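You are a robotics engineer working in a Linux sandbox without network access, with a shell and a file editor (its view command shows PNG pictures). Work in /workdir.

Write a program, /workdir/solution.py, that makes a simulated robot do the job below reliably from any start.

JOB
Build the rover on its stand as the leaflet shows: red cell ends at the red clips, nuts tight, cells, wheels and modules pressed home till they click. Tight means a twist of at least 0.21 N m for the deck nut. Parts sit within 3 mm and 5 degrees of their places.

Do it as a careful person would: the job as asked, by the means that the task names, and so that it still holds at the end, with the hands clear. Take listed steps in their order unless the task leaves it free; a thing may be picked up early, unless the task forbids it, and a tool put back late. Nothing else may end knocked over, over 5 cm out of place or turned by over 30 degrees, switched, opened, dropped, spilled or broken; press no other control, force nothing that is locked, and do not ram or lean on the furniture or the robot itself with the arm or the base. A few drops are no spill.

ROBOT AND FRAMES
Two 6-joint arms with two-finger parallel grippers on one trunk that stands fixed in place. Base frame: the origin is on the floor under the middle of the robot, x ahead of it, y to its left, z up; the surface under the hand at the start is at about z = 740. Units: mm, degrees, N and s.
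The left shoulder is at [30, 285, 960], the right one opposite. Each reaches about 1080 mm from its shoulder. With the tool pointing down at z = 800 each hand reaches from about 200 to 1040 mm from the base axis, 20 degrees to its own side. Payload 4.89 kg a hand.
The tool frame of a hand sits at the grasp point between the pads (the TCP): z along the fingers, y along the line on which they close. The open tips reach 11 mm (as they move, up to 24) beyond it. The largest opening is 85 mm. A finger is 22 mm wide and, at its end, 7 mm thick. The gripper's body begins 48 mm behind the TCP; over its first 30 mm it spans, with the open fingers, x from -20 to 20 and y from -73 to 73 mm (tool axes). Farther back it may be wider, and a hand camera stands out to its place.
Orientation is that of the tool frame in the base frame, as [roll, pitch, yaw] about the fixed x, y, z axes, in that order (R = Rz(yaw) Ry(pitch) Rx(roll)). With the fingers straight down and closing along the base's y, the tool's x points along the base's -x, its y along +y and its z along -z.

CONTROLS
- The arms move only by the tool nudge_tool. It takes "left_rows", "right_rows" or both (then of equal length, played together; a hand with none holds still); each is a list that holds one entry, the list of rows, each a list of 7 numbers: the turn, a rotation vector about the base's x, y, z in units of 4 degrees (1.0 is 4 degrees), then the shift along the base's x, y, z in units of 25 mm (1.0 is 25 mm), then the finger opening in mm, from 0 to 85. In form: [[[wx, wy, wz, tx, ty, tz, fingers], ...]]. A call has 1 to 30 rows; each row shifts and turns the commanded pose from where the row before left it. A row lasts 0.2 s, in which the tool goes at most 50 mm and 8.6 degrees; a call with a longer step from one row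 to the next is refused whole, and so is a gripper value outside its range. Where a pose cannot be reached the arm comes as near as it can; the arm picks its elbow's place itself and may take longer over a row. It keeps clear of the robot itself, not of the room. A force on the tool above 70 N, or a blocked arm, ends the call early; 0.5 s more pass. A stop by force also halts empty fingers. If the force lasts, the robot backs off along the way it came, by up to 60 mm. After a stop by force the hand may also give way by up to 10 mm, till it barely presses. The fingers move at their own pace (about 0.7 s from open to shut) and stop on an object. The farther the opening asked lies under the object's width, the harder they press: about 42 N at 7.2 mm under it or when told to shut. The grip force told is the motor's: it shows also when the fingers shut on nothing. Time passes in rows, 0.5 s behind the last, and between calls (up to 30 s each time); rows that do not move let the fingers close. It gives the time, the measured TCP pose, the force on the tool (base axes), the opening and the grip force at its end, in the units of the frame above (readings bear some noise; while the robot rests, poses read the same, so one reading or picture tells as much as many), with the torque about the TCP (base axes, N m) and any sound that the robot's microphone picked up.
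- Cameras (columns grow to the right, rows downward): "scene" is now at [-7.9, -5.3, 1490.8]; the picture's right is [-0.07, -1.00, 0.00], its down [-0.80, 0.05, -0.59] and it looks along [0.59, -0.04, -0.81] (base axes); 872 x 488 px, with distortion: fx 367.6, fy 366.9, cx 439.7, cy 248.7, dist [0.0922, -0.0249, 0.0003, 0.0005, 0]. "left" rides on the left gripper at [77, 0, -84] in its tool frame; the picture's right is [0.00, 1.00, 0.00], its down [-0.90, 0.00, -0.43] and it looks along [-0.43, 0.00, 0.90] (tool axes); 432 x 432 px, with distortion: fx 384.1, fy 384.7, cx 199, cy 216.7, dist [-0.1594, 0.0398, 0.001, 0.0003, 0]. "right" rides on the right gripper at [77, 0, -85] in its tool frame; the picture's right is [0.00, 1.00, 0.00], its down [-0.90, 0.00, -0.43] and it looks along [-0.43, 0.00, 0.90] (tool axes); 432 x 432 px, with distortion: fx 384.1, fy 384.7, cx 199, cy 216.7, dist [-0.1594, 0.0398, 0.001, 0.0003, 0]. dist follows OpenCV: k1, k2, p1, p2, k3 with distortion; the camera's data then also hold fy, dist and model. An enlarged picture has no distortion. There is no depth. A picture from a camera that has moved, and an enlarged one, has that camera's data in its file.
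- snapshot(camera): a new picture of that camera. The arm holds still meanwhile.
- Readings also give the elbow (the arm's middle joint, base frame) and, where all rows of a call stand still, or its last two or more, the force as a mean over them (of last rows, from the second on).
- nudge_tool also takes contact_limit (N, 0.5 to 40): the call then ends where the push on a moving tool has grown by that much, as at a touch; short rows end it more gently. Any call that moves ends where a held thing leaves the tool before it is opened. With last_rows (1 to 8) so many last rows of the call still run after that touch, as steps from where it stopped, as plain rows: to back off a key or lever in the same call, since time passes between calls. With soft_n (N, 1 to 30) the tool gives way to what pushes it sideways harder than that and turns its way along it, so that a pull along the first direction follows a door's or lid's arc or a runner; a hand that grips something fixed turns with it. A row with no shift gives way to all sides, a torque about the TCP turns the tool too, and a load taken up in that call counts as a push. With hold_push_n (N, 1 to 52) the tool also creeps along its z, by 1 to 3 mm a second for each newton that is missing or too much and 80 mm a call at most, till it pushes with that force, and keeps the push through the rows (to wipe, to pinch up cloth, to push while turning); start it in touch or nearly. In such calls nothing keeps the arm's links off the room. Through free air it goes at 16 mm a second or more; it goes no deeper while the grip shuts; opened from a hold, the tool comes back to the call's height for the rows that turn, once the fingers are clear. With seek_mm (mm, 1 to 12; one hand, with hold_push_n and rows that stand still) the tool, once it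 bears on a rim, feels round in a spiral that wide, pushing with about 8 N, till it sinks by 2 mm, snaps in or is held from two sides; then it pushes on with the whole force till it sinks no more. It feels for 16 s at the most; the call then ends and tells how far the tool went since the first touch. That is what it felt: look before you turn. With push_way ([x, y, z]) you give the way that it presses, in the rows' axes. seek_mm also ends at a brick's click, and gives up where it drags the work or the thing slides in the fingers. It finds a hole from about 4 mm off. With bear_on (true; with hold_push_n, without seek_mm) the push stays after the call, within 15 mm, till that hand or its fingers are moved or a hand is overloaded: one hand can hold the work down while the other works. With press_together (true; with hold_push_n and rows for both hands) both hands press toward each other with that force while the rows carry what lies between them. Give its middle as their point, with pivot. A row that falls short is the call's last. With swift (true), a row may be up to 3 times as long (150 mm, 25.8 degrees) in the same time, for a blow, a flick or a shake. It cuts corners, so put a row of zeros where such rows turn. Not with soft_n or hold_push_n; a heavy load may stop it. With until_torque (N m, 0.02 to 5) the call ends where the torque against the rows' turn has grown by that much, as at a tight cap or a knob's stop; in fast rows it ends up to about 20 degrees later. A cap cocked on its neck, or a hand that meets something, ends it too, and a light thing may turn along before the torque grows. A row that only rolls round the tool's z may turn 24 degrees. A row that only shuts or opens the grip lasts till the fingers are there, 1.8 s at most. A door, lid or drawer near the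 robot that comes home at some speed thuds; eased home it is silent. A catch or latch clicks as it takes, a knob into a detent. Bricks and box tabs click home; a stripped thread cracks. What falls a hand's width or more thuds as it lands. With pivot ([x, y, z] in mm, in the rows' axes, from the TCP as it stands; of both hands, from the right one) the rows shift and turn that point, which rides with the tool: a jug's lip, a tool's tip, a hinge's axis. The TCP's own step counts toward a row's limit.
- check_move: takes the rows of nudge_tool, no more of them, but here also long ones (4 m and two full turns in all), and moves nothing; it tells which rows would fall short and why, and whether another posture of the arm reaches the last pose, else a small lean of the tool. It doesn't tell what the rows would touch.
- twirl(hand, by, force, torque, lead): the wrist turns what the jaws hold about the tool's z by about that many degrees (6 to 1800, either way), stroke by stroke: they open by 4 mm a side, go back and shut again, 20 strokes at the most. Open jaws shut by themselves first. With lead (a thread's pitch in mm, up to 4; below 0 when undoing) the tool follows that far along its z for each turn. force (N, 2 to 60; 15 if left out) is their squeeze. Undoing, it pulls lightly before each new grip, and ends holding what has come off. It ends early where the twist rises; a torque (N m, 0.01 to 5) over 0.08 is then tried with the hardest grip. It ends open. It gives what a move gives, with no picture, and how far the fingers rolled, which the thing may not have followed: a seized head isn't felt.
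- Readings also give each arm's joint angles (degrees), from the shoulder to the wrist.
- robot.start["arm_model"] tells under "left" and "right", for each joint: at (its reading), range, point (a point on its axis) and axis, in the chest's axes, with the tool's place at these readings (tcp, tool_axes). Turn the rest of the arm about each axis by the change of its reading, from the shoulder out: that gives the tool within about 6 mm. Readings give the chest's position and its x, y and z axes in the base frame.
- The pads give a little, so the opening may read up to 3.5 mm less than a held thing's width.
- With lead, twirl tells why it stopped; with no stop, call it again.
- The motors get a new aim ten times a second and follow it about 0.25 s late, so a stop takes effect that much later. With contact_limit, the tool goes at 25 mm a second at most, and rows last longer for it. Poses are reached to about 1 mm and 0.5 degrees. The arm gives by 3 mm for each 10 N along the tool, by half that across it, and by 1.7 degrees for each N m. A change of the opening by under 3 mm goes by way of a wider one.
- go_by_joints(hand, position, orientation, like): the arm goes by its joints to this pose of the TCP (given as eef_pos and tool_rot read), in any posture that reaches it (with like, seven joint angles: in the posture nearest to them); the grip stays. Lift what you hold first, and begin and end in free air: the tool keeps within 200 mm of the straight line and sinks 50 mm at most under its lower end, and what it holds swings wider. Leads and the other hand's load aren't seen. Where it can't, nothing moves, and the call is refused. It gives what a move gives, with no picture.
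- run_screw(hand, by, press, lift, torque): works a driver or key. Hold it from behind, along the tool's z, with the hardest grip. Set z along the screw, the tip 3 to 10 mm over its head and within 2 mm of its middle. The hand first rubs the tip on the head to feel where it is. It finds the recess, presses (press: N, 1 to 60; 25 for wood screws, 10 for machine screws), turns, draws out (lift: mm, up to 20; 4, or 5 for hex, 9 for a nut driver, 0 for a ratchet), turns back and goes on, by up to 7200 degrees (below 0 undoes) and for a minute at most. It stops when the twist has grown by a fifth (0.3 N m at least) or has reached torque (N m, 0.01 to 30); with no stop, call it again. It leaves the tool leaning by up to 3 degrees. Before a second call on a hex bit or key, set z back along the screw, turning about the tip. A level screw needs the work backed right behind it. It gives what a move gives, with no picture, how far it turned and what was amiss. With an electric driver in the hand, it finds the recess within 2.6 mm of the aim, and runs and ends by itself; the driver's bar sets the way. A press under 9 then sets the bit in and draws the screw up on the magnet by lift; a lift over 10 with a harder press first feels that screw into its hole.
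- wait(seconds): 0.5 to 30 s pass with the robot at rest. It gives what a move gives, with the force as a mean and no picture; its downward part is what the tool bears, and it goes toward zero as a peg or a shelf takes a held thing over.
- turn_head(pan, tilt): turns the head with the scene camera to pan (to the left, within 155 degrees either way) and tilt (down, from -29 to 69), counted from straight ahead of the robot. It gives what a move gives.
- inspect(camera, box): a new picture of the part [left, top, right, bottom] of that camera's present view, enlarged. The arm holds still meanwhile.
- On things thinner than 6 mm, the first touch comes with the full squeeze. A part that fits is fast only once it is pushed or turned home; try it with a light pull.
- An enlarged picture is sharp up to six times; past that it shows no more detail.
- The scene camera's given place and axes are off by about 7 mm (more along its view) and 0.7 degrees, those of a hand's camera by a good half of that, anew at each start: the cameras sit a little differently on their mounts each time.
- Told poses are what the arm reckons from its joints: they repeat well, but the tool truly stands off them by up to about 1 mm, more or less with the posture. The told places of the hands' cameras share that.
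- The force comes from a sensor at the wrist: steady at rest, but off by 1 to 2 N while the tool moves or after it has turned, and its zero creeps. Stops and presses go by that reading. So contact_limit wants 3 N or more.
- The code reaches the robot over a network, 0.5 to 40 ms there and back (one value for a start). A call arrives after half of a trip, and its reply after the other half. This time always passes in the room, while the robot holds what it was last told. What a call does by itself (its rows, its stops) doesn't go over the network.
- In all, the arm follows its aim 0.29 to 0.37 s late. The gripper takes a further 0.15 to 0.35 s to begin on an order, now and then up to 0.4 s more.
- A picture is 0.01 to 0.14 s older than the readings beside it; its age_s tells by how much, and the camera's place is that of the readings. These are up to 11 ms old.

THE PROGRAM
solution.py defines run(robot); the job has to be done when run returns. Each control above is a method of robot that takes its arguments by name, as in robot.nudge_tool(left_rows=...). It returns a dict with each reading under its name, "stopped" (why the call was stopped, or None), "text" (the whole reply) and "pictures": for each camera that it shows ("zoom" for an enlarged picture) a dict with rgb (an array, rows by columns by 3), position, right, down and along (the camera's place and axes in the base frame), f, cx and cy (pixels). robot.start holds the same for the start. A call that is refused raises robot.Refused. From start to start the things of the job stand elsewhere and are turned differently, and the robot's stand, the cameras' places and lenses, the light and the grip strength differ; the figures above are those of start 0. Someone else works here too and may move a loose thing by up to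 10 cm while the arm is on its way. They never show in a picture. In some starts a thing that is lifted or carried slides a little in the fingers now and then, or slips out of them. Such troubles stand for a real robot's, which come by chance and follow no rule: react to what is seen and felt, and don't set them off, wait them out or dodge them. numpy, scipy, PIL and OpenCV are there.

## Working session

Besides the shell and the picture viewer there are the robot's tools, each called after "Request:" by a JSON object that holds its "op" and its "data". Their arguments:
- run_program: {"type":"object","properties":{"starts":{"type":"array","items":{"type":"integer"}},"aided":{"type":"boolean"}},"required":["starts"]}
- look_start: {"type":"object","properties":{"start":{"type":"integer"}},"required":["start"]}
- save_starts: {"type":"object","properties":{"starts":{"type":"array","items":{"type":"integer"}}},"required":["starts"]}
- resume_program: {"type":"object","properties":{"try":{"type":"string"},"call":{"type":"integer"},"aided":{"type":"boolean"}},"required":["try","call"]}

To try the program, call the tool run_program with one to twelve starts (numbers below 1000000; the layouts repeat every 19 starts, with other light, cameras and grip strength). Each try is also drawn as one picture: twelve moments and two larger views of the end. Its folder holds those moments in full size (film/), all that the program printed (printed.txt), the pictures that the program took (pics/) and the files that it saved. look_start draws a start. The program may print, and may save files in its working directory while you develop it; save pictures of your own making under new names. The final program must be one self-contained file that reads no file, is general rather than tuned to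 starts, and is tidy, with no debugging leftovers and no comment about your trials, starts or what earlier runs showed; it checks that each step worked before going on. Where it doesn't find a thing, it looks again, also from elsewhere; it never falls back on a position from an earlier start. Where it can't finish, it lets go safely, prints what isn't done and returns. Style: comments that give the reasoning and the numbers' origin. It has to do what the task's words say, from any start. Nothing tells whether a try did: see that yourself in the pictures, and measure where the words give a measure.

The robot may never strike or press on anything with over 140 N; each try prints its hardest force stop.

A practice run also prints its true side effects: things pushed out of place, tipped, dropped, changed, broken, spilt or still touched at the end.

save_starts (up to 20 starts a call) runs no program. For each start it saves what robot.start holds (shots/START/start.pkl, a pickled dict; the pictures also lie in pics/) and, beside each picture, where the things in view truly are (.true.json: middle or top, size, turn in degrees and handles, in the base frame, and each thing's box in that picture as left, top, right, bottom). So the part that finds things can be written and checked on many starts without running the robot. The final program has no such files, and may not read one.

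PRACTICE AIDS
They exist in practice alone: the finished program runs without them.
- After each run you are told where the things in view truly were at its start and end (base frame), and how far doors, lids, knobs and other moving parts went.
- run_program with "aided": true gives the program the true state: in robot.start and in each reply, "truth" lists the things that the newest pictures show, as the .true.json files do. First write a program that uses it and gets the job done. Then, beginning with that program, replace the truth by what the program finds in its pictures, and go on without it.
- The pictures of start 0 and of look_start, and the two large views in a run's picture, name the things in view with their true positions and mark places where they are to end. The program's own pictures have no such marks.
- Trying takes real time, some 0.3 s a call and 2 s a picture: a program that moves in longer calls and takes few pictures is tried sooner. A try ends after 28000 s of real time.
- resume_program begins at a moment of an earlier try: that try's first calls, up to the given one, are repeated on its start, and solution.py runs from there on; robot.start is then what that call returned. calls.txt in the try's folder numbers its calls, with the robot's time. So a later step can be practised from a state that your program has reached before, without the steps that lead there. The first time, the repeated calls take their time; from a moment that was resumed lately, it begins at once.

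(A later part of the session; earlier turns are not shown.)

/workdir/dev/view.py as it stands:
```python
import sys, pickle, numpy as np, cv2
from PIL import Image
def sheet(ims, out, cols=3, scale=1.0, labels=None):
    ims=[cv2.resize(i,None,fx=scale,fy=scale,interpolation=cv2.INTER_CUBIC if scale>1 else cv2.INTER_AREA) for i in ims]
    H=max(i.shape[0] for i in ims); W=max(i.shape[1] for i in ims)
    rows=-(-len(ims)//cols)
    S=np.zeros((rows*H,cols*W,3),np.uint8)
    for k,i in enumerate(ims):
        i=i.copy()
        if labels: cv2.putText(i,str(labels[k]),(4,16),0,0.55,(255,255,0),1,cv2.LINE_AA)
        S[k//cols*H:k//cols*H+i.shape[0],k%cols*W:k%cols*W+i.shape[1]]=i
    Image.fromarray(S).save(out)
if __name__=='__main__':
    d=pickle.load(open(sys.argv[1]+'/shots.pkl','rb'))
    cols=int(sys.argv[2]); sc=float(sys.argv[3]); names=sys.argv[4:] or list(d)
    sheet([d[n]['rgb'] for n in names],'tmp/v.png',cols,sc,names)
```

```bash
cd /workdir && cat src/30_bench.py src/40_arm.py
```

```text
# ---------------------------------------------------------------------------- what lies where

LIKELY, SURE = 0.2, 0.4          # scores of a fit from which a part is taken to be there


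def calibrate(views, pose, guess, spread, reaches, slack=1):
    """Fit the chassis and the camera's seat on its mount together; give both and the worst match.

    The chassis is held to the guess within spread.  A hand's camera sits within about 0.5 degrees
    and 5 mm (more along its view) of where it is told to; slack multiplies that.
    """
    mount = inverse(views[0].told) @ views[0].pose
    stiffness = np.diag(1 / np.r_[spread, slack * np.array([0.5, 0.5, 0.5, 5, 5, 10])])
    for reach in reaches:
        rows = [(stiffness, stiffness @ np.r_[twist_between(pose, guess), twist_between(mount, np.eye(4))])]
        for view in views:
            outline = Outline(view, CHASSIS.at(pose), reach)
            by_chassis, shifts = outline.equations(pose, reach)
            rows.append((np.hstack([by_chassis, -outline.equations(view.pose, reach)[0]]), shifts))
        step = np.linalg.lstsq(*(np.concatenate(r) for r in zip(*rows)), rcond=None)[0]
        pose, mount = twisted(pose, step[:6]), twisted(mount, step[6:])
        for view in views:
            view.pose = view.told @ mount
    return pose, mount, min(float(Outline(v, CHASSIS.at(pose), 1).agreement().mean()) for v in views)


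def find_chassis(view):
    """The chassis' pose in a picture that shows all of it, and the match."""
    found = [(np.eye(4), 0)]
    for pixel in blobs(view, PLATE, None)[:3]:
        spot = view.on_level(pixel, PLATE_HEIGHT) - 5 * EZ
        for guess in guesses(view, PLATE, spot, 60, None)[:2]:
            found.append(settle([view], PLATE, guess, None, (0.01, 0.01, 10, 20, 20, 0.01), (8, 6, 4, 3, 2, 1.5)))
        if found[-1][1] > 0.25:
            break
    return max(found, key=lambda f: f[1])


def mat_gains(view, rover):
    """The white balance that gives the mat its known colour."""
    points = np.array([(x, y, MAT_Z) for x in range(-180, 150, 10) for y in range(-400, 400, 10) if abs(y) > 85])
    pixels = view.project(apply(rover, points))
    colours = sample(view.raw, pixels[view.inside(pixels)][None])[0] + 1.0
    gains = MAT_COLOUR / np.median(colours / colours.mean(1, keepdims=True), 0)
    return gains / gains.mean()


def find_leaflet(view, rover):
    """The leaflet's pose in the rover's frame, by the dark lines between its drawings."""
    dark = ramp(cv2.morphologyEx(view.hsv[..., 2], cv2.MORPH_BLACKHAT, np.ones((5, 5))), 0.02, 0.12)
    dark *= ramp(cv2.blur(view.likeness(WHITE), (9, 9)), 0.5, 0.8)          # lines on blank paper only
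    grid = np.array([(0, y, z) for y in LEAFLET_COLUMNS for z in np.arange(5, 180, 12)]
                    + [(0, y, z) for z in LEAFLET_ROWS[:3] for y in np.arange(-200, 200, 12)], float)

    def pose(x, y, yaw):
        return frame((x, y, TABLE_Z), turn(EZ * yaw) @ turn(EY * LEAFLET_LEAN))

    best = (0, 210, 0, 0)
    for step, counts in ((5, (14, 45, 8)), (1.5, (4, 4, 4))):
        lines = cv2.GaussianBlur(dark, (0, 0), 0.5 * step * view.fineness())
        xs, ys, yaws = (middle + np.arange(-n, n + 1) * size
                        for middle, n, size in zip(best[1:], counts, (step, step, 0.35 * step)))
        places, tops = np.array([(x, y, 0) for x in xs for y in ys]), []
        for yaw in yaws:
            pixels = view.project(apply(rover, apply(pose(0, 0, yaw), grid) + places[:, None]))
            scores = (sample(lines, pixels) * view.inside(pixels)).mean(1)
            tops.append((scores.max(), *places[scores.argmax(), :2], yaw))
        best = max(tops)
    return pose(*best[1:])


class Part:
    def __init__(self, kind, pose, score=0.0):
        self.kind, self.pose, self.score = kind, pose, score

    def solid(self):
        return self.kind.solid.at(self.pose)

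    def middle(self):
        return apply(self.pose, self.kind.middle)

    def tipped(self):
        """How far it is from lying the usual way up."""
        return float(np.degrees(np.arccos(np.clip((self.pose @ self.kind.twins)[:, 2, 2].max(), -1, 1))))

    def merit(self):
        """The score, less a little if it lies in an unusual way."""
        return self.score * (1 if self.tipped() < 45 else 0.8)

    def overlaps(self, other):
        return np.linalg.norm(self.middle()[:2] - other.middle()[:2]) < min(self.kind.radius, 18) + 3


class Bench:
    """What is known to lie on the table."""

    def __init__(self, rover, leaflet):
        self.rover, self.leaflet = rover, leaflet
        self.loose, self.fitted = [], []                # fitted parts are kept in the rover's frame
        self.doubts = []                                # poor fits, worth a closer look if a part is missing

    def built(self):
        """The rover as far as it is built, in its own frame."""
        return CHASSIS + sum(part.solid() for part in self.fitted)

    def fixed(self):
        return (self.built() + STAND + LEAFLET.at(self.leaflet)).at(self.rover)

    def things(self, but=None):
        return sum((part.solid() for part in self.loose if part is not but), self.fixed())

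    def missing(self, kind):
        return kind.count - sum(part.kind is kind for part in self.loose + self.fitted)

    def on_mat(self, point):
        """How far within the mat's border a point lies; below zero it is off the mat."""
        local = apply(inverse(self.rover @ MAT.poses[0]), point)
        return (MAT.halves[0] - np.abs(local))[..., :2].min(-1)

    def levels(self, kind, spot):
        """The heights at which a part near this spot may lie."""
        inside = self.on_mat(spot)
        levels = [MAT_Z + 8] * (kind is DECK) + [MAT_Z] * int(inside > -25) + [TABLE_Z] * int(inside < 15)
        return [self.rover[2, 3] + level for level in levels]

    def detect(self, view, kind, pixel, others):
        """The best fit of such a part that takes in that pixel."""
        found, slack = [Part(kind, np.eye(4))], max(12, 0.9 * kind.radius)
        for level in self.levels(kind, view.on_level(pixel, self.rover[2, 3] + MAT_Z + 5)):
            spot = view.on_level(pixel, level + 10) - 10 * EZ
            near = others.near(spot, kind.radius + slack + 60)
            for guess in guesses(view, kind, spot, slack, near):
                inside = self.on_mat(apply(guess, kind.middle))
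                tilt = 10 if abs(inside) < kind.radius else 1       # it may hang over the mat's border
                spread = resting_spread(guess, kind, tilt, tilt / 4)
                found.append(Part(kind, *settle([view], kind, guess, near, spread, (5, 4, 2.5, 1.5))))
        return max(found, key=Part.merit)

    def search(self, views, kinds=KINDS):
        """Add the parts that are missing and that one of these views shows."""
        for kind in kinds:
            found, others = [], self.things()
            for view in views:
                view.set_mat(MAT.at(self.rover))
                pixels, misses = blobs(view, kind, others) if self.missing(kind) else np.zeros((0, 2)), 0
                for pixel in pixels[self.on_mat(view.on_level(pixels, self.rover[2, 3] + MAT_Z)) > -130]:
                    sure = [part for part in found if part.score > SURE]
                    if misses == 10 or len(sure) >= self.missing(kind) and misses:
                        break
                    if all(part.solid().cast(view.eye, view.rays(pixel[None]))[1][0] < 0 for part in sure):
                        part = self.detect(view, kind, pixel, others)
                        found = [other for other in found if not (other.overlaps(part) and other.score < part.score)]
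                        found += [part] * (not any(other.overlaps(part) for other in found))
                        misses += part.score < SURE
            for part in sorted(found, key=lambda p: -p.score):
                if part.score > 0.1 and self.things().distances(part.middle()[None]).min() > 3:
                    (self.loose if part.score > LIKELY and self.missing(kind) else self.doubts).append(part)

    def measure(self, view, part):
        """Measure a known part anew in a close view; give False if it should show there and doesn't."""
        kind, others = part.kind, self.things(but=part).near(part.middle(), 200)
        if shown(view, kind, part.pose, others) < 0.3:
            return True
        view.set_mat(MAT.at(self.rover))
        fresh, found = self.detect(view, kind, view.project(part.middle()), others), []
        # It most likely lies flat, but it may also lean on something.
        for pose, tilt, trust in ((fresh.pose, 0.7, 1.1), (fresh.pose, 12, 1), (part.pose, 12, 1)):
            reaches = (2, 1.5, 1, 0.7) if tilt < 1 else (5, 4, 3, 2, 1.5, 1, 0.7)
            one = Part(kind, *settle([view], kind, pose, others, resting_spread(pose, kind, tilt, tilt * 0.7), reaches))
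            found.append((one.merit() * trust, one))
        best = max(found, key=lambda f: f[0])[1]
        if best.score > LIKELY:
            part.pose, part.score = best.pose, best.score
        return best.score > LIKELY


# ------------------------------------------------------------------------------------ the arms

DOWN = np.diag([-1.0, 1.0, -1.0])       # fingers straight down, camera on the robot's side


class Trouble(Exception):
    """A step did not go as planned."""


def pointing(yaw=0, tilt=0):
    """The tool pointing down, turned by yaw and then tilted so as to raise its camera."""
    return turn(EZ * yaw) @ DOWN @ turn(EY * tilt)


def between(start, goal, step, long_way=False):
    """Poses on the straight way from start to goal, at most step mm and 8 degrees apart."""
    lean = turn_vector(swing(start[:3, 2], goal[:3, 2]))
    roll = turn_vector((turn(lean) @ start[:3, :3]).T @ goal[:3, :3])[2]
    roll -= long_way * np.copysign(360, roll)
    shift = goal[:3, 3] - start[:3, 3]
    count = int(max(np.linalg.norm(shift) / step, (np.linalg.norm(lean) + abs(roll)) / 8)) + 1
    return [frame(start[:3, 3] + share * shift, turn(lean * share) @ start[:3, :3] @ turn(EZ * roll * share))
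            for share in np.arange(1, count + 1) / count]


class Arm:
    """One arm with its gripper and camera."""

    JOINTS = [0, 1, 3, 4, 5, 6]         # the readings have a seventh entry that never moves

    def __init__(self, robot, side, readings):
        self.robot, self.side, self.readings = robot, side, readings
        self.sign = 1 if side == 'left' else -1
        self.opening, self.load, self.clicked = 85, None, False
        self.mount, self.gains = np.eye(4), np.ones(3)
        self.camera = inverse(self.pose) @ View(robot.start['pictures'][side]).told
        model = robot.start['arm_model'][side]
        chest = frame(robot.start['chest position'], np.array(robot.start['chest axes']).T)
        self.zero, self.range = (np.array(model[key])[self.JOINTS] for key in ('at', 'range'))
        self.points = apply(chest, np.array(model['point'])[self.JOINTS])
        self.axes = unit(np.array(model['axis'])[self.JOINTS] @ chest[:3, :3].T)
        self.tool = chest @ frame(model['tcp'], np.array(model['tool_axes']).T)

    @property
    def pose(self):
        angles = self.readings[self.side + '_tool_rot']
        return frame(self.readings[self.side + '_eef_pos'], Rotation.from_euler('xyz', angles, degrees=True).as_matrix())

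    @property
    def joints(self):
        return np.array(self.readings[self.side + '_joint angles'])[self.JOINTS]

    @property
    def width(self):
        return self.readings[self.side + '_width']

    @property
    def force(self):
        return np.array(self.readings[self.side + '_contact_force'])

    def chain(self, joints):
        """The tool's pose at these joint angles, with a point on each joint's axis and that axis."""
        rotation, shift, points, axes = np.eye(3), np.zeros(3), [], []
        for point, axis, angle in zip(self.points, self.axes, joints - self.zero):
            points.append(rotation @ point + shift)
            axes.append(rotation @ axis)
            rotation = rotation @ turn(axis * angle)
            shift = points[-1] - rotation @ point
        return frame(shift, rotation) @ self.tool, np.array(points), np.array(axes)

    def solve(self, goal, joints=None):
        """Joint angles for a pose, near the given ones or in the usual posture; None if out of reach."""
        fresh = joints is None
        if fresh:
            roll = turn_vector(self.tool[:3, :3].T @ swing(goal[:3, 2], self.tool[:3, 2]) @ goal[:3, :3])[2]
            joints = self.zero + np.eye(6)[5] * roll * np.sign(self.axes[5] @ self.tool[:3, 2])
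        for _ in range(30):
            pose, points, axes = self.chain(joints)
            # A radian counts as 300 mm; the damping keeps the steps small near full stretch.
            error = np.r_[goal[:3, 3] - pose[:3, 3], 300 * np.radians(turn_vector(goal[:3, :3] @ pose[:3, :3].T))]
            if np.linalg.norm(error) < 0.5:
                if fresh:
                    joints[5] = (joints[5] + 180) % 360 - 180
                room = np.minimum(joints - self.range[:, 0], self.range[:, 1] - joints)
                return joints if (room > (5, 5, 12, 5, 5, 5)).all() and 25 < abs(joints[4]) < 155 else None
            jacobian = np.vstack([np.cross(axes, pose[:3, 3] - points).T, 300 * axes.T])
            step = np.degrees(jacobian.T @ np.linalg.solve(jacobian @ jacobian.T + 25 * np.eye(6), error))
            joints = joints + step * min(1, 20 / np.abs(step).max())
        return None

    def links(self, joints):
        """Points along the forearm and the wrist, which are about 55 mm in radius."""
        points = self.chain(joints)[1]
        return np.concatenate([np.linspace(a, b, 4) for a, b in zip(points[2:4], points[3:5])])

    def route(self, start, goal, joints, step=40):
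        """A straight way that the joints can follow, as (pose, joint angles) pairs, or None.

        The wrist turns less than a full circle, so it may have to roll the long way round.
        """
        for long_way in (False, True):
            found, angles = [], joints
            for pose in between(start, goal, step, long_way):
                angles = self.solve(pose, angles)
                if angles is None:
                    break
                found.append((pose, angles))
            else:
                return found
        return None

    def call(self, control, **arguments):
        reply = getattr(self.robot, control)(**arguments)
        self.readings.update(reply)
        self.clicked |= 'click' in reply['text']
        return reply

    def play(self, poses, **options):
        """Go through these poses; give the reason if the move ended early."""
        poses = [self.pose, *poses]
        rows = [[*map(float, turn_vector(b[:3, :3] @ a[:3, :3].T) / 4), *map(float, (b[:3, 3] - a[:3, 3]) / 25),
                 float(self.opening)] for a, b in zip(poses, poses[1:])]
        for first in range(0, len(rows), 30):
            stopped = self.call('nudge_tool', **{self.side + '_rows': [rows[first:first + 30]]}, **options)['stopped']
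            if stopped:
                return stopped
        return None

    def follow(self, poses):
        """Go through these poses in free air."""
        stopped = self.play([*poses, poses[-1]])
        if stopped:
            raise Trouble(f'the {self.side} arm was stopped: {stopped}')
        error = twist_between(self.pose, poses[-1])
        if np.linalg.norm(error[3:]) > 12 or np.linalg.norm(error[:3]) > 4:
            raise Trouble(f'the {self.side} arm fell short of its aim')

    def line(self, goal, step=25):
        self.follow(between(self.pose, goal, step))

    def trim(self, goal, tolerance=0.2):
        """Go to a pose nearby and take out what the arm's sag leaves over."""
        for _ in range(4):
            error = twist_between(self.pose, goal)
            if np.linalg.norm(error[3:]) < tolerance and np.linalg.norm(error[:3]) < tolerance:
                break
            self.line(goal, 10)

    def feel(self, goal, limit=4, step=4):
        """Go slowly toward a pose; give whether something was touched on the way."""
        return self.play(between(self.pose, goal, step), contact_limit=limit) is not None

    def grip(self, opening):
        self.opening = float(np.clip(opening, 0, 85))
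        self.play([self.pose] * 2)

    def look(self):
        """A view through the hand's camera; an enlargement of the whole picture has no distortion."""
        rows, columns = self.robot.start['pictures'][self.side]['rgb'].shape[:2]
        picture = self.robot.inspect(camera=self.side, box=[0, 0, columns, rows])['pictures']['zoom']
        return View(picture, self.mount, self.gains, fingers(np.clip(self.width, 0, 85)).at(self.pose))

    def facing(self, point, distance, rotation):
        """The pose with that rotation from which the camera sees the point in its middle."""
        return frame(point - rotation @ apply(self.camera, EZ * distance), rotation)
```

```bash
cd /workdir && cat src/50_plan.py src/60_build.py
```

```text
# ------------------------------------------------------------------------------------ planning

HOVER = 40          # the hand takes its last look this far short of a grasp
PLAY = 7            # the fingers open by this much to let go
BARRED = 100        # a cost that rules a pose out


def clearance(obstacles, width, pose):
    """The least distance, up to 8 mm, between the hand at that pose and the obstacles."""
    solid, skin = hand_model(round(width))
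    obstacles = obstacles.at(inverse(pose))
    near = solid.distances(obstacles.poses[:, :3, 3]).min(0) < np.linalg.norm(obstacles.halves, axis=1) + 8
    return float(obstacles.only(near).distances(skin).min(initial=8))


def gap(obstacles, kind, pose):
    """The least distance, up to 50 mm, between a part at that pose and the obstacles."""
    near = obstacles.near(apply(pose, kind.middle), kind.radius + 50)
    return float(near.distances(apply(pose, kind.skin)).min(initial=50))


def lean(pose):
    """How far the fingers point from straight down."""
    return np.degrees(np.arccos(np.clip(-pose[..., 2, 2], -1, 1)))


def turned(poses, other):
    """By how much these poses are turned against another."""
    return np.degrees(np.arccos(np.clip(((poses[..., :3, :3] * other[:3, :3]).sum((-2, -1)) - 1) / 2, -1, 1)))


def backed(pose, distance):
    """The hand drawn back along its fingers."""
    return shifted(pose, -distance * pose[:3, 2])


class Place:
    """Where a part is to go: its pose there, and the way by which it comes in.

    The part starts travel mm short of that pose.  slant is how far the fingers may point off the
    way, push the force that seats it, and turns are the other poses that would do as well.
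    """

    def __init__(self, kind, pose, travel, slant, push=0, way=-EZ, turns=None):
        self.kind, self.pose, self.travel, self.slant, self.push, self.way = kind, pose, travel, slant, push, way
        self.turns = np.array(kind.twins if turns is None else turns)

    def short(self, pose, distance):
        return shifted(pose, -distance * self.way)

    def at(self, rover):
        return Place(self.kind, rover @ self.pose, self.travel, self.slant, self.push, rover[:3, :3] @ self.way, self.turns)


class Plan:
    """A way to take a part and set it in a place: the hand's poses at both ends."""

    def __init__(self, cost, arm, part, place, width, pick, opening, slide, put):
        self.cost, self.arm, self.part, self.place, self.width = cost, arm, part, place, width
        self.pick, self.opening, self.slide, self.put = pick, opening, slide, put
        self.hover = backed(pick, HOVER)


@functools.lru_cache(None)
def grasps(kind):
    """All different grasps of a kind as (cost, width, the hand's pose in the part's frame)."""
    found = {}
    for rank, (point, closing, width, most, least) in enumerate(kind.grips):
        for side, angle in itertools.product((1, -1), range(0, 360, 15)):
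            along = turn(closing * angle) @ -EZ
            rotation = np.array([np.cross(side * closing, along), side * closing, along]).T
            # Gripping 6 mm off the pads' middle dodges a neighbour, or gets a tilted pad deeper.
            for offset, reach in itertools.product((0, 6, -6), np.arange(most, least - 0.1, -1.5)):
                pose = frame(point - rotation @ (offset, 0, fingertip(width) - reach), rotation)
                alike = min(tuple(twin.ravel()) for twin in np.round(kind.twins @ pose + 1e-6, 2))
                found.setdefault(alike, (1.5 * min(rank, 3) + abs(offset) / 5 + 0.6 * (most - reach), width, pose))
    return list(found.values())


def cheapest(poses, costs, judge):
    """(cost, pose, ...) for the best of these poses, or None; judge gives (added cost, ...) or None."""
    best = None
    for k in np.argsort(costs):
        if costs[k] >= (best[0] - 0.3 if best else BARRED):
            break
        verdict = judge(poses[k])
        if verdict and (best is None or costs[k] + verdict[0] < best[0]):
            best = (costs[k] + verdict[0], poses[k], *verdict[1:])
    return best


class Planner:
    """Chooses the arm and the grasp with which a part gets to a place and nothing is hit.

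    failed lists the (arm, pose) of grasps that came to nothing; their like is avoided.
    """

    def __init__(self, bench, part, failed=()):
        self.part, self.failed = part, failed
        self.floor, self.things = FLOOR.at(bench.rover), bench.things(but=part)
        self.known = {}

    def once(self, function, *arguments):
        """The function's result, worked out only the first time; the last argument is a pose."""
        key = (function.__name__, *arguments[:-1], arguments[-1].round(2).tobytes())
            self.known[key] = function(*arguments)

    def room(self, width, pose):
        """Clearance from things; the floor's height is well known, so 1.2 mm is ample there."""
        floor = clearance(self.floor, width, pose)
        return floor - 1.2 if floor < 1.2 else clearance(self.things, width, pose)

    def awkwardness(self, width, poses):
        """The costs of these poses at first sight: upright with the camera toward the robot is best."""
        tips = np.array([(x, y * (width / 2 + 3), fingertip(width), 1) for x in (-11, 11) for y in (-1, 1)])
        corners = (poses @ tips.T)[:, :3].transpose(0, 2, 1).reshape(-1, 3)
        sunk = self.floor.distances(corners).min(0).reshape(-1, 4).min(1) < 1.2
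        return np.where(sunk | (lean(poses) > 61), BARRED, (lean(poses) / 20) ** 2 + 0.3 * (1 + poses[:, 0, 0]))

    def reaches(self, arm, poses):
        joints = None
        for pose in poses:
            joints = arm.solve(pose, joints)
            if joints is None or (self.floor + self.things).distances(arm.links(joints)).min() < 65:
                return False
        return True

    def slide(self, width, pose):
        """The shift along the floor that frees the part from under an overhang, or None."""
        shifts = [np.zeros(3)] + [turn(EZ * a) @ EX * far + 1.5 * EZ for far in (12, 25, 45) for a in range(0, 360, 45)]
        least = min(0.5, self.once(self.gap, self.part.pose) - 0.3)
        for shift in shifts:
            way = [shift * share for share in (0.5, 1)] + [shift + EZ * z for z in (6, 12, 20, 30, 45)]
            if (all(self.once(self.gap, shifted(self.part.pose, s)) > least for s in way)
                    and all(clearance(self.things, width, shifted(pose, s)) > 0.5 for s in way[::2])):
                return shift
        return None

    def gap(self, pose):
        return gap(self.things, self.part.kind, pose)

    def approach(self, width, pose):
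        """(cost, opening, slide) of coming in to grasp at that pose, or None."""
        options = []
        for spare in (16, 10, 6) if self.room(width, pose) >= 1 else ():
            opening = min(85, width + spare)
            room = min(self.room(opening, backed(pose, back)) for back in (0, 12, 26, HOVER))
            if room >= 1:
                options.append((0.3 * (16 - spare) + 1.5 * max(0, 5 - room), opening))
            if room >= 5:
                break
        slide = self.slide(width, pose) if options else None
        return None if slide is None else (*min(options), slide)

    def judge_pick(self, arm, width, pose):
        approach, hover = self.once(self.approach, width, pose), backed(pose, HOVER)
        if not approach or not self.reaches(arm, (pose, hover, shifted(pose, 90 * EZ))):
            return None
        eye, skin = (hover @ arm.camera)[:3, 3], apply(self.part.pose, self.part.kind.skin[::7])
        hidden = np.mean(self.things.cast(eye, unit(skin - eye))[0] < np.linalg.norm(skin - eye, axis=1) - 3)
        tried = sum(other is arm and turned(pose, before) < 20 for other, before in self.failed)
        return approach[0] + 6 * hidden + 4 * tried, *approach[1:]

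    def entry(self, width, place, pose):
        """The clearance on the way in to a place, while letting go and on the way out."""
        room = 8
        for opening, at in ((width, pose), (width + PLAY, pose), (width + PLAY, backed(pose, 15)),
                            (width, place.short(pose, place.travel / 2)), (width, place.short(pose, place.travel))):
            room = min(room, self.room(opening, at)) if room >= 1 else room
        return room

    def judge_put(self, arm, width, place, pose):
        room, start = self.once(self.entry, width, place, pose), place.short(pose, place.travel)
        if room < 1 or not self.reaches(arm, (pose, start, shifted(start, 60 * EZ))):
            return None
        return (max(0, 3 - room),)

    def plan(self, place, arms, hovering=False):
        """The best plan, or None.  A hand that hovers over the part already is turned as little as may be."""
        kind, options, best = self.part.kind, [], None
        for cost, width, grasp in grasps(kind):
            picks, puts = self.part.pose @ kind.twins @ grasp, place.pose @ place.turns @ grasp
            slanting = puts[:, :3, 2] @ place.way < np.cos(np.radians(place.slant + 1))
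            if lean(picks).min() > 61 or slanting.all():
                continue
            pick_costs = self.awkwardness(width, picks) + (turned(picks, arms[0].pose) / 25 if hovering else 0)
            put_costs = self.awkwardness(width, puts) + BARRED * slanting
            for rank, arm in enumerate(arms):
                own = cost + 0.7 * rank + np.linalg.norm(self.part.middle()[:2] - arm.points[0, :2]) / 150
                options.append((own + pick_costs.min() + put_costs.min(), own, arm, width, grasp,
                                picks, pick_costs, puts, put_costs))
        for least, cost, arm, width, grasp, picks, pick_costs, puts, put_costs in sorted(options, key=lambda o: o[0]):
            if least >= (0.85 * best.cost if best else BARRED):
                break
            if hand_model(round(width))[0].only(slice(2, None)).at(grasp).distances(kind.skin).min() < 0.5:
                continue
            pick = cheapest(picks, pick_costs, lambda pose: self.once(self.judge_pick, arm, width, pose))
            put = pick and cheapest(puts, put_costs, lambda pose: self.judge_put(arm, width, place, pose))
            if put and (best is None or cost + pick[0] + put[0] < best.cost):
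                best = Plan(cost + pick[0] + put[0], arm, self.part, place, width, *pick[1:], put[1])
        return best


# ------------------------------------------------------------------------------------ the build

def places():
    """The leaflet's steps in their order, each a list of places in the rover's frame."""
    corners = [(x, side) for side in (1, -1) for x in (STUD_X, -STUD_X)]
    return [
        [Place(SPACER, frame((x, 0, 10)), 50, 60) for x in (STUD_X, -STUD_X)],
        [Place(CELL, frame((x, 0, 9)), 20, 0, 25) for x in (CELL_X, -CELL_X)],
        [Place(LINE, frame((-105.2, 0, 0)), 14, 0, 25)],
        [Place(MOTOR, frame((x, side * POCKET_Y, 10), turn(EZ * (90 - 90 * side))), 15, 15, 10) for x, side in corners],
        [Place(DECK, frame((0, 0, DECK_Z)), 30, 15)],
        [Place(NUT, frame((x, 0, DECK_TOP + 7)), 24, 0) for x in (STUD_X, -STUD_X)],
        [Place(WHEEL, frame((x, side * 65, 10), turn(EX * 90)), 20, 60, 25, -side * EY) for x, side in corners],
        [Place(BOARD, frame((0, 0, DECK_TOP)), 14, 0, 25)],
        [Place(BEACON, frame((94, 0, DECK_TOP)), 14, 0, 25), Place(SONAR, frame((-94, 0, DECK_TOP)), 14, 0, 25)],
    ]


class Builder:
    def __init__(self, robot):
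        self.robot, self.readings = robot, dict(robot.start)
        self.arms = [Arm(robot, side, self.readings) for side in ('left', 'right')]     # the busy one first
        self.bench, self.wide = None, None
        self.scene_mount, self.scene_gains = np.eye(4), np.ones(3)

    # ---- getting about

    def is_free(self, arm, way, margin, floor):
        """Whether the hand, its load and the arm keep that far from everything along a route."""
        obstacles = self.bench.things() + FLOOR.at(shifted(self.bench.rover, floor * EZ))
        width = arm.width if arm.load else max(arm.width, arm.opening)
        return all(clearance(obstacles, width, pose) >= margin and obstacles.distances(arm.links(joints)).min() > 60
                   and (not arm.load or gap(obstacles, arm.load.kind, pose @ arm.load.pose) >= margin)
                   for pose, joints in way)

    def travel(self, arm, goal, opening=None):
        """Up, across and down to a pose.  A load is carried low, in case it slips."""
        start = arm.pose
        for height in (20, 40, 60, 85, 120, 170, 240):
            corners = [shifted(pose, EZ * max(0, self.bench.rover[2, 3] + height - pose[2, 3])) for pose in (start, goal)]
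            legs, joints = [], arm.joints
            for a, b in zip([start, *corners], [*corners, goal]):
                legs.append(arm.route(a, b, joints, 30))
                if legs[-1] is None:
                    break
                joints = legs[-1][-1][1]
            # Across, the floor counts as 36 mm higher: a part not yet seen may stand that tall.
            if legs[-1] and self.is_free(arm, legs[1], 7, 36):
                break
        else:
            raise Trouble(f'no free way for the {arm.side} arm')
        for number, leg in enumerate(legs):
            if number == 1 and opening is not None:
                arm.opening = opening
            if number == 1 or np.linalg.norm(leg[-1][0][:3, 3] - arm.pose[:3, 3]) > 2.5:
                arm.follow([pose for pose, _ in leg])

    def use(self, arm):
        """Clear the table for one arm: the other waits out to its side."""
        other = next(a for a in self.arms if a is not arm)
        aside = frame((350, other.sign * 620, 1050), pointing())
        if np.linalg.norm(other.pose[:3, 3] - aside[:3, 3]) > 20:
            self.travel(other, aside)
        self.arms = [arm, other]

    def raise_hands(self):
        """Both hands high and ahead of their shoulders, where they hide nothing from the head."""
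        for arm in self.arms:
            goal = frame((560, arm.sign * 330, 1150), pointing())
            if self.bench:
                self.travel(arm, goal)
            else:
                arm.follow([pose for pose, _ in arm.route(arm.pose, goal, arm.joints)])

    # ---- looking

    def zoom(self, centre, xs, ys, zs):
        """An enlarged view from the head of a region round a point."""
        pixels = self.wide.project(centre + np.array(list(itertools.product(xs, ys, zs))))
        box = np.clip([pixels.min(0) - 5, pixels.max(0) + 5], 0, self.wide.size).astype(int).ravel().tolist()
        return View(self.robot.inspect(camera='scene', box=box)['pictures']['zoom'], self.scene_mount, self.scene_gains)

    def overview(self):
        """Views of the mat's two halves and of the table round them."""
        return [self.zoom(self.bench.rover[:3, 3], (-280, 200), (-40 * side, 520 * side), (TABLE_Z, 0)) for side in (1, -1)]

    def find_rover(self):
        """Find the chassis and the leaflet from the head, turning it if need be; give the view."""
        for head in (None, (0, 55), (25, 55), (-25, 55), (0, 40)):
            if head:
                self.robot.turn_head(pan=head[0], tilt=head[1])
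            self.wide = View(self.robot.snapshot(camera='scene')['pictures']['scene'])
            spots = self.wide.on_level(blobs(self.wide, PLATE, None), PLATE_HEIGHT)
            for spot in spots[np.linalg.norm(spots[:, :2] - (600, 0), axis=1) < 400][:2]:
                view = self.zoom(spot, (-150, 400), (-250, 250), (TABLE_Z, 120))
                rover, score = find_chassis(view)
                if score > LIKELY:
                    self.scene_gains = mat_gains(view, rover)
                    view.balance(self.scene_gains)
                    self.bench = Bench(rover, find_leaflet(view, rover))
                    return view
        raise Trouble('the chassis is not to be seen')

    def touch_plate(self, arm):
        """Feel the height of the plate with shut fingers, in its bare middle."""
        above = frame(self.bench.rover[:3, 3] + EZ * (fingertip(0) + 25), self.bench.rover[:3, :3] @ pointing())
        self.travel(arm, above, opening=0)
        if not arm.feel(shifted(above, -45 * EZ), step=2):
            raise Trouble('the plate was not felt')
        # The arm gives by 0.3 mm for each N, but its readings follow the true place.
        height = arm.pose[2, 3] - fingertip(0)
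        arm.line(shifted(arm.pose, 60 * EZ))
        return height

    def calibrate_hand(self, arm, first):
        """Find how a hand's camera sits, from views of the chassis; the first hand also places the rover."""
        self.use(arm)
        rover, views = self.bench.rover, []
        spread = (0.3, 0.3, 2, 20, 20, 3) if first else (0.1, 0.1, 0.1, 0.7, 0.7, 0.7)
        for distance, yaw, tilt in ((300, 0, -20), (240, 75, 0), (240, -75, 0), (240, 0, 15), (240, 150 * arm.sign, -10)):
            pose = arm.facing(rover[:3, 3], distance, pointing(yaw, tilt))
            if arm.solve(pose) is None:
                continue
            self.travel(arm, pose, opening=85)
            views.append(arm.look())
            if len(views) == 1:
                if first:
                    rover = find_chassis(views[0])[0]
                arm.gains = mat_gains(views[0], rover)
                views[0].balance(arm.gains)
            rover, arm.mount, match = calibrate(views, rover, self.bench.rover, spread, (12, 9, 6, 4, 2.5, 1.5))
        if first:
            self.bench.rover = rover
            self.bench.rover = shifted(rover, EZ * (self.touch_plate(arm) - rover[2, 3]))
            spread = (0.3, 0.3, 2, 20, 20, 0.05)
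        rover, arm.mount, match = calibrate(views, rover, self.bench.rover, spread, (3, 2, 1.5, 1, 0.7))
        if match < 0.3:
            raise Trouble(f'the {arm.side} camera does not make out the chassis')
        if first:
            self.bench.rover = rover
        return views

    def prepare(self):
        self.raise_hands()
        views = [self.find_rover()]
        views += self.overview()
        seen = self.bench.rover
        self.arms.sort(key=lambda arm: -arm.sign * seen[1, 3])
        close = [view for k, arm in enumerate(list(self.arms)) for view in self.calibrate_hand(arm, k == 0)]
        for view in views:
            view.pose = shifted(view.pose, self.bench.rover[:3, 3] - seen[:3, 3])
        self.scene_mount = calibrate(views, self.bench.rover, self.bench.rover, (0.01,) * 6, (4, 3, 2, 1.5, 1), 2)[1]
        self.bench.leaflet = find_leaflet(views[0], self.bench.rover)
        self.bench.search(views[1:] + close[1::2])

    # ---- handling

    def choose(self, place):
        """The best plan among the loose parts of that kind."""
        best = None
        parts = [part for part in self.bench.loose if part.kind is place.kind]
        for part in sorted(parts, key=lambda p: np.linalg.norm(p.middle() - place.pose[:3, 3])):
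            plan = Planner(self.bench, part).plan(place, self.arms)
            if plan and (best is None or plan.cost < best.cost):
                best = plan
            if best and best.cost < 8 + place.slant / 6:
                break
        return best

    def take(self, plan):
        """Look at the part from just above it, grasp it and lift it; give the plan as it was carried out."""
        arm, part = plan.arm, plan.part
        self.use(arm)
        self.travel(arm, plan.hover, plan.opening)
        for _ in range(4):
            view = arm.look()
            for other in sorted(self.bench.loose, key=lambda p: p is not part):
                if other.solid().distances(part.middle()[None]).min() < 70 and not self.bench.measure(view, other):
                    raise Trouble(f'the {other.kind.name} is not where it was')
            plan = Planner(self.bench, part).plan(plan.place, [arm], hovering=True)
            if not plan:
                raise Trouble(f'no grasp for the {part.kind.name}')
            if turned(plan.hover, arm.pose) < 8 and np.linalg.norm(plan.hover[:3, 3] - arm.pose[:3, 3]) < 12:
                break
            self.travel(arm, plan.hover, plan.opening)
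        if arm.opening != plan.opening:
            arm.grip(plan.opening)
        arm.trim(plan.hover, 0.4)
        if arm.feel(plan.pick) and np.linalg.norm(arm.pose[:3, 3] - plan.pick[:3, 3]) > 2:
            raise Trouble(f'something is in the way to the {part.kind.name}')
        arm.grip(plan.width - 10)
        if abs(arm.width - plan.width + 1) > 3.5:
            raise Trouble(f'the {part.kind.name} is not in the fingers')
        self.bench.loose.remove(part)
        arm.load = Part(part.kind, inverse(plan.pick) @ part.pose)
        if plan.slide.any():
            arm.line(shifted(arm.pose, plan.slide), 8)
        return plan

    def sight(self, arm):
        """Measure the load in the fingers and the rover in one picture; give the rover as this arm sees it."""
        view, load, built = arm.look(), arm.load, self.bench.built()
        view.set_mat(MAT.at(self.bench.rover))
        pose = arm.pose @ load.pose
        spread = held_spread(load.pose, load.kind)
        pose, score = settle([view], load.kind, pose, built.at(self.bench.rover), spread, (5, 3, 2, 1.5, 1, 0.7, 0.5))
        if score < LIKELY:
            raise Trouble(f'the {load.kind.name} is not seen in the fingers')
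        load.pose, load.score = inverse(arm.pose) @ pose, score
        others = load.kind.solid.at(pose) + STAND.at(self.bench.rover)
        return fit([view], built, self.bench.rover, (0.2, 0.2, 0.3, 1, 1, 0.7), (2.5, 1.5, 1, 0.7, 0.5), others)[0]

    def seat(self, plan):
        arm, place = plan.arm, plan.place
        self.travel(arm, place.short(plan.put, place.travel))
        target = inverse(self.bench.rover) @ plan.put @ arm.load.pose
        rover = self.sight(arm)
        put = rover @ target @ inverse(arm.load.pose)
        arm.trim(place.short(put, place.travel - 2))
        touched = arm.feel(place.short(put, -1.5), 5, 2)
        log('felt', touched, 'short by', (put[:3, 3] - arm.pose[:3, 3]).round(2))
        if place.push:
            arm.play([arm.pose] * 8, hold_push_n=place.push, push_way=place.way.tolist())
            log('pressed, short by', (put[:3, 3] - arm.pose[:3, 3]).round(2))
        load, arm.load = arm.load, None
        arm.grip(plan.width + PLAY)
        if load.kind is NUT:
            for _ in range(5):
                reply = arm.call('twirl', hand=arm.side, by=1800, lead=1.25, torque=0.3)
                log('twirled, short by', (put[:3, 3] - arm.pose[:3, 3]).round(2))
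                if reply['stopped']:
                    break
        arm.line(backed(arm.pose, 30), 10)
        self.bench.fitted.append(Part(load.kind, target))
        view = arm.look()
        pose, score = settle([view], load.kind, self.bench.rover @ target, self.bench.built().only(slice(-len(load.kind.solid))).at(self.bench.rover), (3, 3, 3, 2, 2, 3))
        log('placed at', twist_between(target, inverse(self.bench.rover) @ pose).round(1), score)

    def build(self):
        self.prepare()
        for step in places():
            for place in step:
                place = place.at(self.bench.rover)
                self.seat(self.take(self.choose(place)))
        self.raise_hands()


def run(robot):
    Builder(robot).build()
```

```bash
cd /workdir && cat dev/load.py dev/debug.py dev/show.py dev/build.sh; ls runs; ls
```

```text
import glob, pickle, sys, time, json
sys.path.insert(0,'/workdir/dev')
for f in sorted(glob.glob('/workdir/src/*.py')): exec(compile(open(f).read(), f, 'exec'))
from view import sheet
np.set_printoptions(precision=2, suppress=True, linewidth=170, legacy="1.25")
def overlay(view, solid, others=None, k=2, reach=1.0, alledges=False):
    im = cv2.resize(view.raw, None, fx=k, fy=k, interpolation=cv2.INTER_CUBIC)
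    def dot(p,c): cv2.circle(im, tuple(int(round(x*16)) for x in (p+.5)*k-.5), 14, c, -1, cv2.LINE_AA, 4)
    if alledges:
        P,_,_ = solid.edges(view.eye, 3/view.scale(solid.poses[0,:3,3])); px = view.project(P)
        vis = solid.cast(view.eye, view.rays(px))[0] > np.linalg.norm(P-view.eye,axis=1)-.6
        for p in px[vis]: dot(p,(255,255,0))
        return im
    o = Outline(view, solid, reach, others)
    for p,a in zip(o.pixels,o.agreement()): dot(p, (0,255,0) if a>.3 else (255,0,255))
    return im
def fmt(T): return f"{T[:3,3]} r{turn_vector(T[:3,:3])}"
KIND={k.name:k for k in KINDS}
def log(*a): print(*a)
def view_of(d):
    T=d['told']; v=View(dict(right=T[:3,0],down=T[:3,1],along=T[:3,2],position=T[:3,3],f=d['f'],cx=d['centre'][0],cy=d['centre'][1],rgb=d['rgb']),inverse(T)@d['pose'],d['gains'],fingers(np.clip(d['width'],0,85)).at(d['tool']) if 'tool' in d else None)
    return v
def bench_from(d):
    s=d['before']; b=Bench(s['rover'],s['leaflet']); b.loose=[Part(KIND[n],p,c) for n,p,c in s['loose']]; b.fitted=[Part(KIND[n],p) for n,p in s['fitted']]; return b
def views_of(run): return pickle.load(open(glob.glob(f'/workdir/runs/{run}*/views.pkl')[0],'rb'))


# ======================= development hooks (not part of the final program)
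import pickle, time, traceback, sys
np.set_printoptions(precision=2, suppress=True, linewidth=200, legacy='1.25')
_B, _views, _t0, _calls = [None], [], time.time(), [0]
def log(*a):
    b = _B[0]
    print(f'[{b.readings["time_s"]:6.1f} {time.time()-_t0:4.0f}s c{_calls[0]}]', *[round(x, 2) if isinstance(x, float) else x for x in a], flush=True)
def fmt(T): return f"{T[:3,3]} r{turn_vector(T[:3,:3])}"
def _extra(reply):
    return ' | '.join(x for x in reply['text'].split('\n') if x and not x.startswith(('left_','right_','chest','head','time_s','left j','right j')))
_call = Arm.call
def call(self, control, **kw):
    r = _call(self, control, **kw); e = _extra(r)
    if e or r['stopped'] or 'hold_push_n' in kw:
        log('   ', control, {k: v for k, v in kw.items() if 'rows' not in k and k != 'push_way'}, 'F', self.force, 'w', self.width, 'stopped:', r['stopped'], '::', e.replace(str(r['stopped']), '<>')[:400])
    return r
Arm.call = call
def _snap():
    b = _B[0].bench
    return b and dict(rover=b.rover, leaflet=b.leaflet, loose=[(p.kind.name, p.pose, p.score) for p in b.loose], fitted=[(p.kind.name, p.pose) for p in b.fitted])
def _keep(v, tag, **more):
    _views.append(dict(tag=tag, view=v, before=_snap(), **more)); return v
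_look = Arm.look
def look(self):
    return _keep(_look(self), sys._getframe(1).f_code.co_name, side=self.side, tool=self.pose, width=self.width, gains=self.gains, load=self.load and (self.load.kind.name, self.load.pose))
Arm.look = look
_zoom = Builder.zoom
Builder.zoom = lambda self, *a: _keep(_zoom(self, *a), 'scene', gains=self.scene_gains)
def _wrap(cls, name, show):
    f = getattr(cls, name)
    def g(self, *a, **k):
        pre = show(self, a, None, None); t = time.time()
        r = f(self, *a, **k); show(self, a, (r, time.time() - t), pre); return r
    setattr(cls, name, g)
def _m(self, a, r, pre):
    if r is None: return a[1].pose
    log(f'  v{len(_views)-1} measure', a[1].kind.name, r[0], a[1].score, 'at', apply(inverse(self.rover), a[1].middle()).round(1), 'moved', (a[1].middle() - apply(pre, a[1].kind.middle)).round(1), 'tipped', a[1].tipped())
    _views[-1].setdefault('fits', []).append((a[1].kind.name, a[1].pose))
_wrap(Bench, 'measure', _m)
def _p(self, a, r, pre):
    if r is None: return
    P = r[0]; yaw = lambda T: round(np.degrees(np.arctan2(-T[1,0], -T[0,0])))
    log(f'  plan {self.part.kind.name} {r[1]:.1f}s', P and f'cost {P.cost:.1f} {P.arm.side} w{P.width} o{P.opening} lean {lean(P.pick):.0f}/{lean(P.put):.0f} yaw {yaw(P.pick)}/{yaw(P.put)} mid {apply(inverse(P.pick), self.part.middle()).round(0)} slide {P.slide.round(0)}')
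_wrap(Planner, 'plan', _p)
def _s(self, a, r, pre):
    arm = a[0]
    if r is None: return arm.load.pose
    k = arm.load.kind
    log(f'  v{len(_views)-1} sight w', arm.width, 'score', arm.load.score, 'load moved', (apply(arm.load.pose, k.middle) - apply(pre, k.middle)).round(2), 'turned', turn_vector(arm.load.pose[:3,:3] @ pre[:3,:3].T).round(1), 'rover', twist_between(self.bench.rover, r[0]).round(2))
    _views[-1]['fits'] = [(k.name, arm.pose @ arm.load.pose)]; _views[-1]['rover'] = r[0]
_wrap(Builder, 'sight', _s)
_cal = calibrate
def calibrate(*a, **k):
    r = _cal(*a, **k); log('  calibrate', len(a[0]), fmt(r[0]), 'mount', fmt(r[1]), r[2]); return r
def _f(self, a, r, pre):
    if r is None: return len(self.loose)
    log(f'  search {r[1]:.1f}s', *[f'{p.kind.name} {p.score:.2f}{apply(inverse(self.rover), p.middle()).round().astype(int)}' + ('T' if p.tipped() > 45 else '') for p in self.loose[pre:]], 'MISSING', [k.name for k in KINDS if self.missing(k)])
_wrap(Bench, 'search', _f)
_init = Builder.__init__
def init(self, robot):
    class Counting:
        def __getattr__(s, name):
            x = getattr(robot, name)
            if callable(x) and name != 'Refused': _calls[0] += 1
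            return x
    _B[0] = self; _init(self, Counting())
Builder.__init__ = init
_run = run
def run(robot):
    try: _run(robot)
    except Exception: traceback.print_exc(file=sys.stdout)
    for d in _views:
        v = d.pop('view'); d.update(rgb=v.raw, told=v.told, pose=v.pose, f=v.f, centre=v.centre)
    pickle.dump(_views, open('views.pkl', 'wb'))
    log('end')
# dev/show.py RUN cols scale idx... [raw]: pictures with fitted outlines -> tmp/v.png
exec(open('/workdir/dev/load.py').read())
raw='raw' in sys.argv; a=[x for x in sys.argv if x!='raw']
D=views_of(a[1]); ims=[]; idx=[int(x) for x in a[4:]] or range(len(D))
for i in idx:
    d=D[i]; v=view_of(d); S=sum(KIND[n].solid.at(p) for n,p in d.get('fits',[]))
    if 'rover' in d: S=S+bench_from(d).built().at(d['rover'])
    ims.append(overlay(v,S,k=2) if S!=0 and not raw else cv2.resize(v.raw,None,fx=2,fy=2,interpolation=cv2.INTER_CUBIC))
sheet(ims,'/workdir/tmp/v.png',int(a[2]),float(a[3])/2,[f"{i} {D[i]['tag']}" for i in idx])
#!/bin/sh
cd /workdir
cat src/*.py > solution.py
[ "$1" = final ] || cat dev/debug.py $@ >> solution.py
python3 -c "import ast;ast.parse(open('solution.py').read())"
002_start1
003_start1
004_start1
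005_start8
006_start8
007_start0
007_start10
007_start11
007_start12
007_start14
007_start17
007_start3
007_start9
008_start5
dev
pics
runs
shots
solution.py
src
start0
tmp
```

```bash
cd /workdir && cat runs/008_start5/printed.txt | cut -c1-260 | tail -30; python3 dev/show.py 008 2 1.5 11 12 raw
```

```text
[  53.1  101s c23]   calibrate 2 [ 485.4  -100.48  780.74] r[-0.    0.27  0.15] mount [ 0.61 -0.77  2.41] r[-0.07  0.1  -0.04] 0.64
[  58.4  110s c25]   calibrate 3 [ 485.13 -100.42  781.16] r[-0.02  0.28  0.06] mount [ 1.19 -0.69  2.12] r[-0.08  0.02  0.  ] 0.63
[  62.2  118s c27]   calibrate 4 [ 485.16 -100.39  781.04] r[-0.01  0.28  0.08] mount [ 0.97 -0.88  2.39] r[-0.11  0.07 -0.03] 0.61
[  62.2  119s c27]   calibrate 4 [ 485.14 -100.39  780.91] r[-0.    0.28  0.1 ] mount [ 1.04 -0.87  2.51] r[-0.09  0.05 -0.04] 0.61
[  62.2  119s c27]   calibrate 3 [484.06 -99.96 780.37] r[-0.    0.25  0.16] mount [2.37 3.63 0.08] r[ 0.32  0.3  -0.66] 0.62
[  62.2  139s c27]   search 18.4s deck 0.67[ 108 -274  -25] motor 0.64[-80 163 -22] motor 0.63[-136  163  -22] motor 0.63[-135 -163  -22] motor 0.61[ -79 -163  -22] cell 0.52[ 34  89 -22] cell 0.51[122 235 -22] controller 0.45[ -8 211 -21] line sensor 0.54[-19
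[  62.2  139s c27]   plan spacer 0.5s cost 4.9 right w16 o32 lean 0/0 yaw 0/0 mid [ 0.  0. 23.] slide [0. 0. 0.]
[  94.2  177s c30]   v11 measure spacer True 0.73 at [-96.3 -91.  -21.6] moved [-0.2 -0.  -0.2] tipped 0.99
[  94.2  177s c30]   v11 measure motor True 0.68 at [-135.3 -161.9  -21.7] moved [-0.8  0.8  0.2] tipped 0.54
[  94.2  178s c30]   v11 measure motor True 0.67 at [ -80.2 -161.9  -21.4] moved [-0.9  0.8  0.2] tipped 0.89
[  94.2  179s c30]   v11 measure line sensor True 0.6 at [-196.2 -111.1  -33.4] moved [-4.4  2.2  2.7] tipped 3.16
[  94.2  179s c30]   plan spacer 0.4s cost 4.2 right w16 o32 lean 1/0 yaw 0/0 mid [ 0.  0. 23.] slide [0. 0. 0.]
Traceback (most recent call last):
  File "solution.py", line 1549, in run
    try: _run(robot)
         ~~~~^^^^^^^
  File "solution.py", line 1477, in run
    Builder(robot).build()
    ~~~~~~~~~~~~~~~~~~~~^^
  File "solution.py", line 1472, in build
    self.seat(self.take(self.choose(place)))
    ~~~~~~~~~^^^^^^^^^^^^^^^^^^^^^^^^^^^^^^^
  File "solution.py", line 1445, in seat
    rover = self.sight(arm)
  File "solution.py", line 1512, in g
    r = f(self, *a, **k); show(self, a, (r, time.time() - t), pre); return r
  File "solution.py", line 1436, in sight
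    raise Trouble(f'the {load.kind.name} is not seen in the fingers')
<run_path>.Trouble: the spacer is not seen in the fingers
[ 109.6  205s c39] end
```

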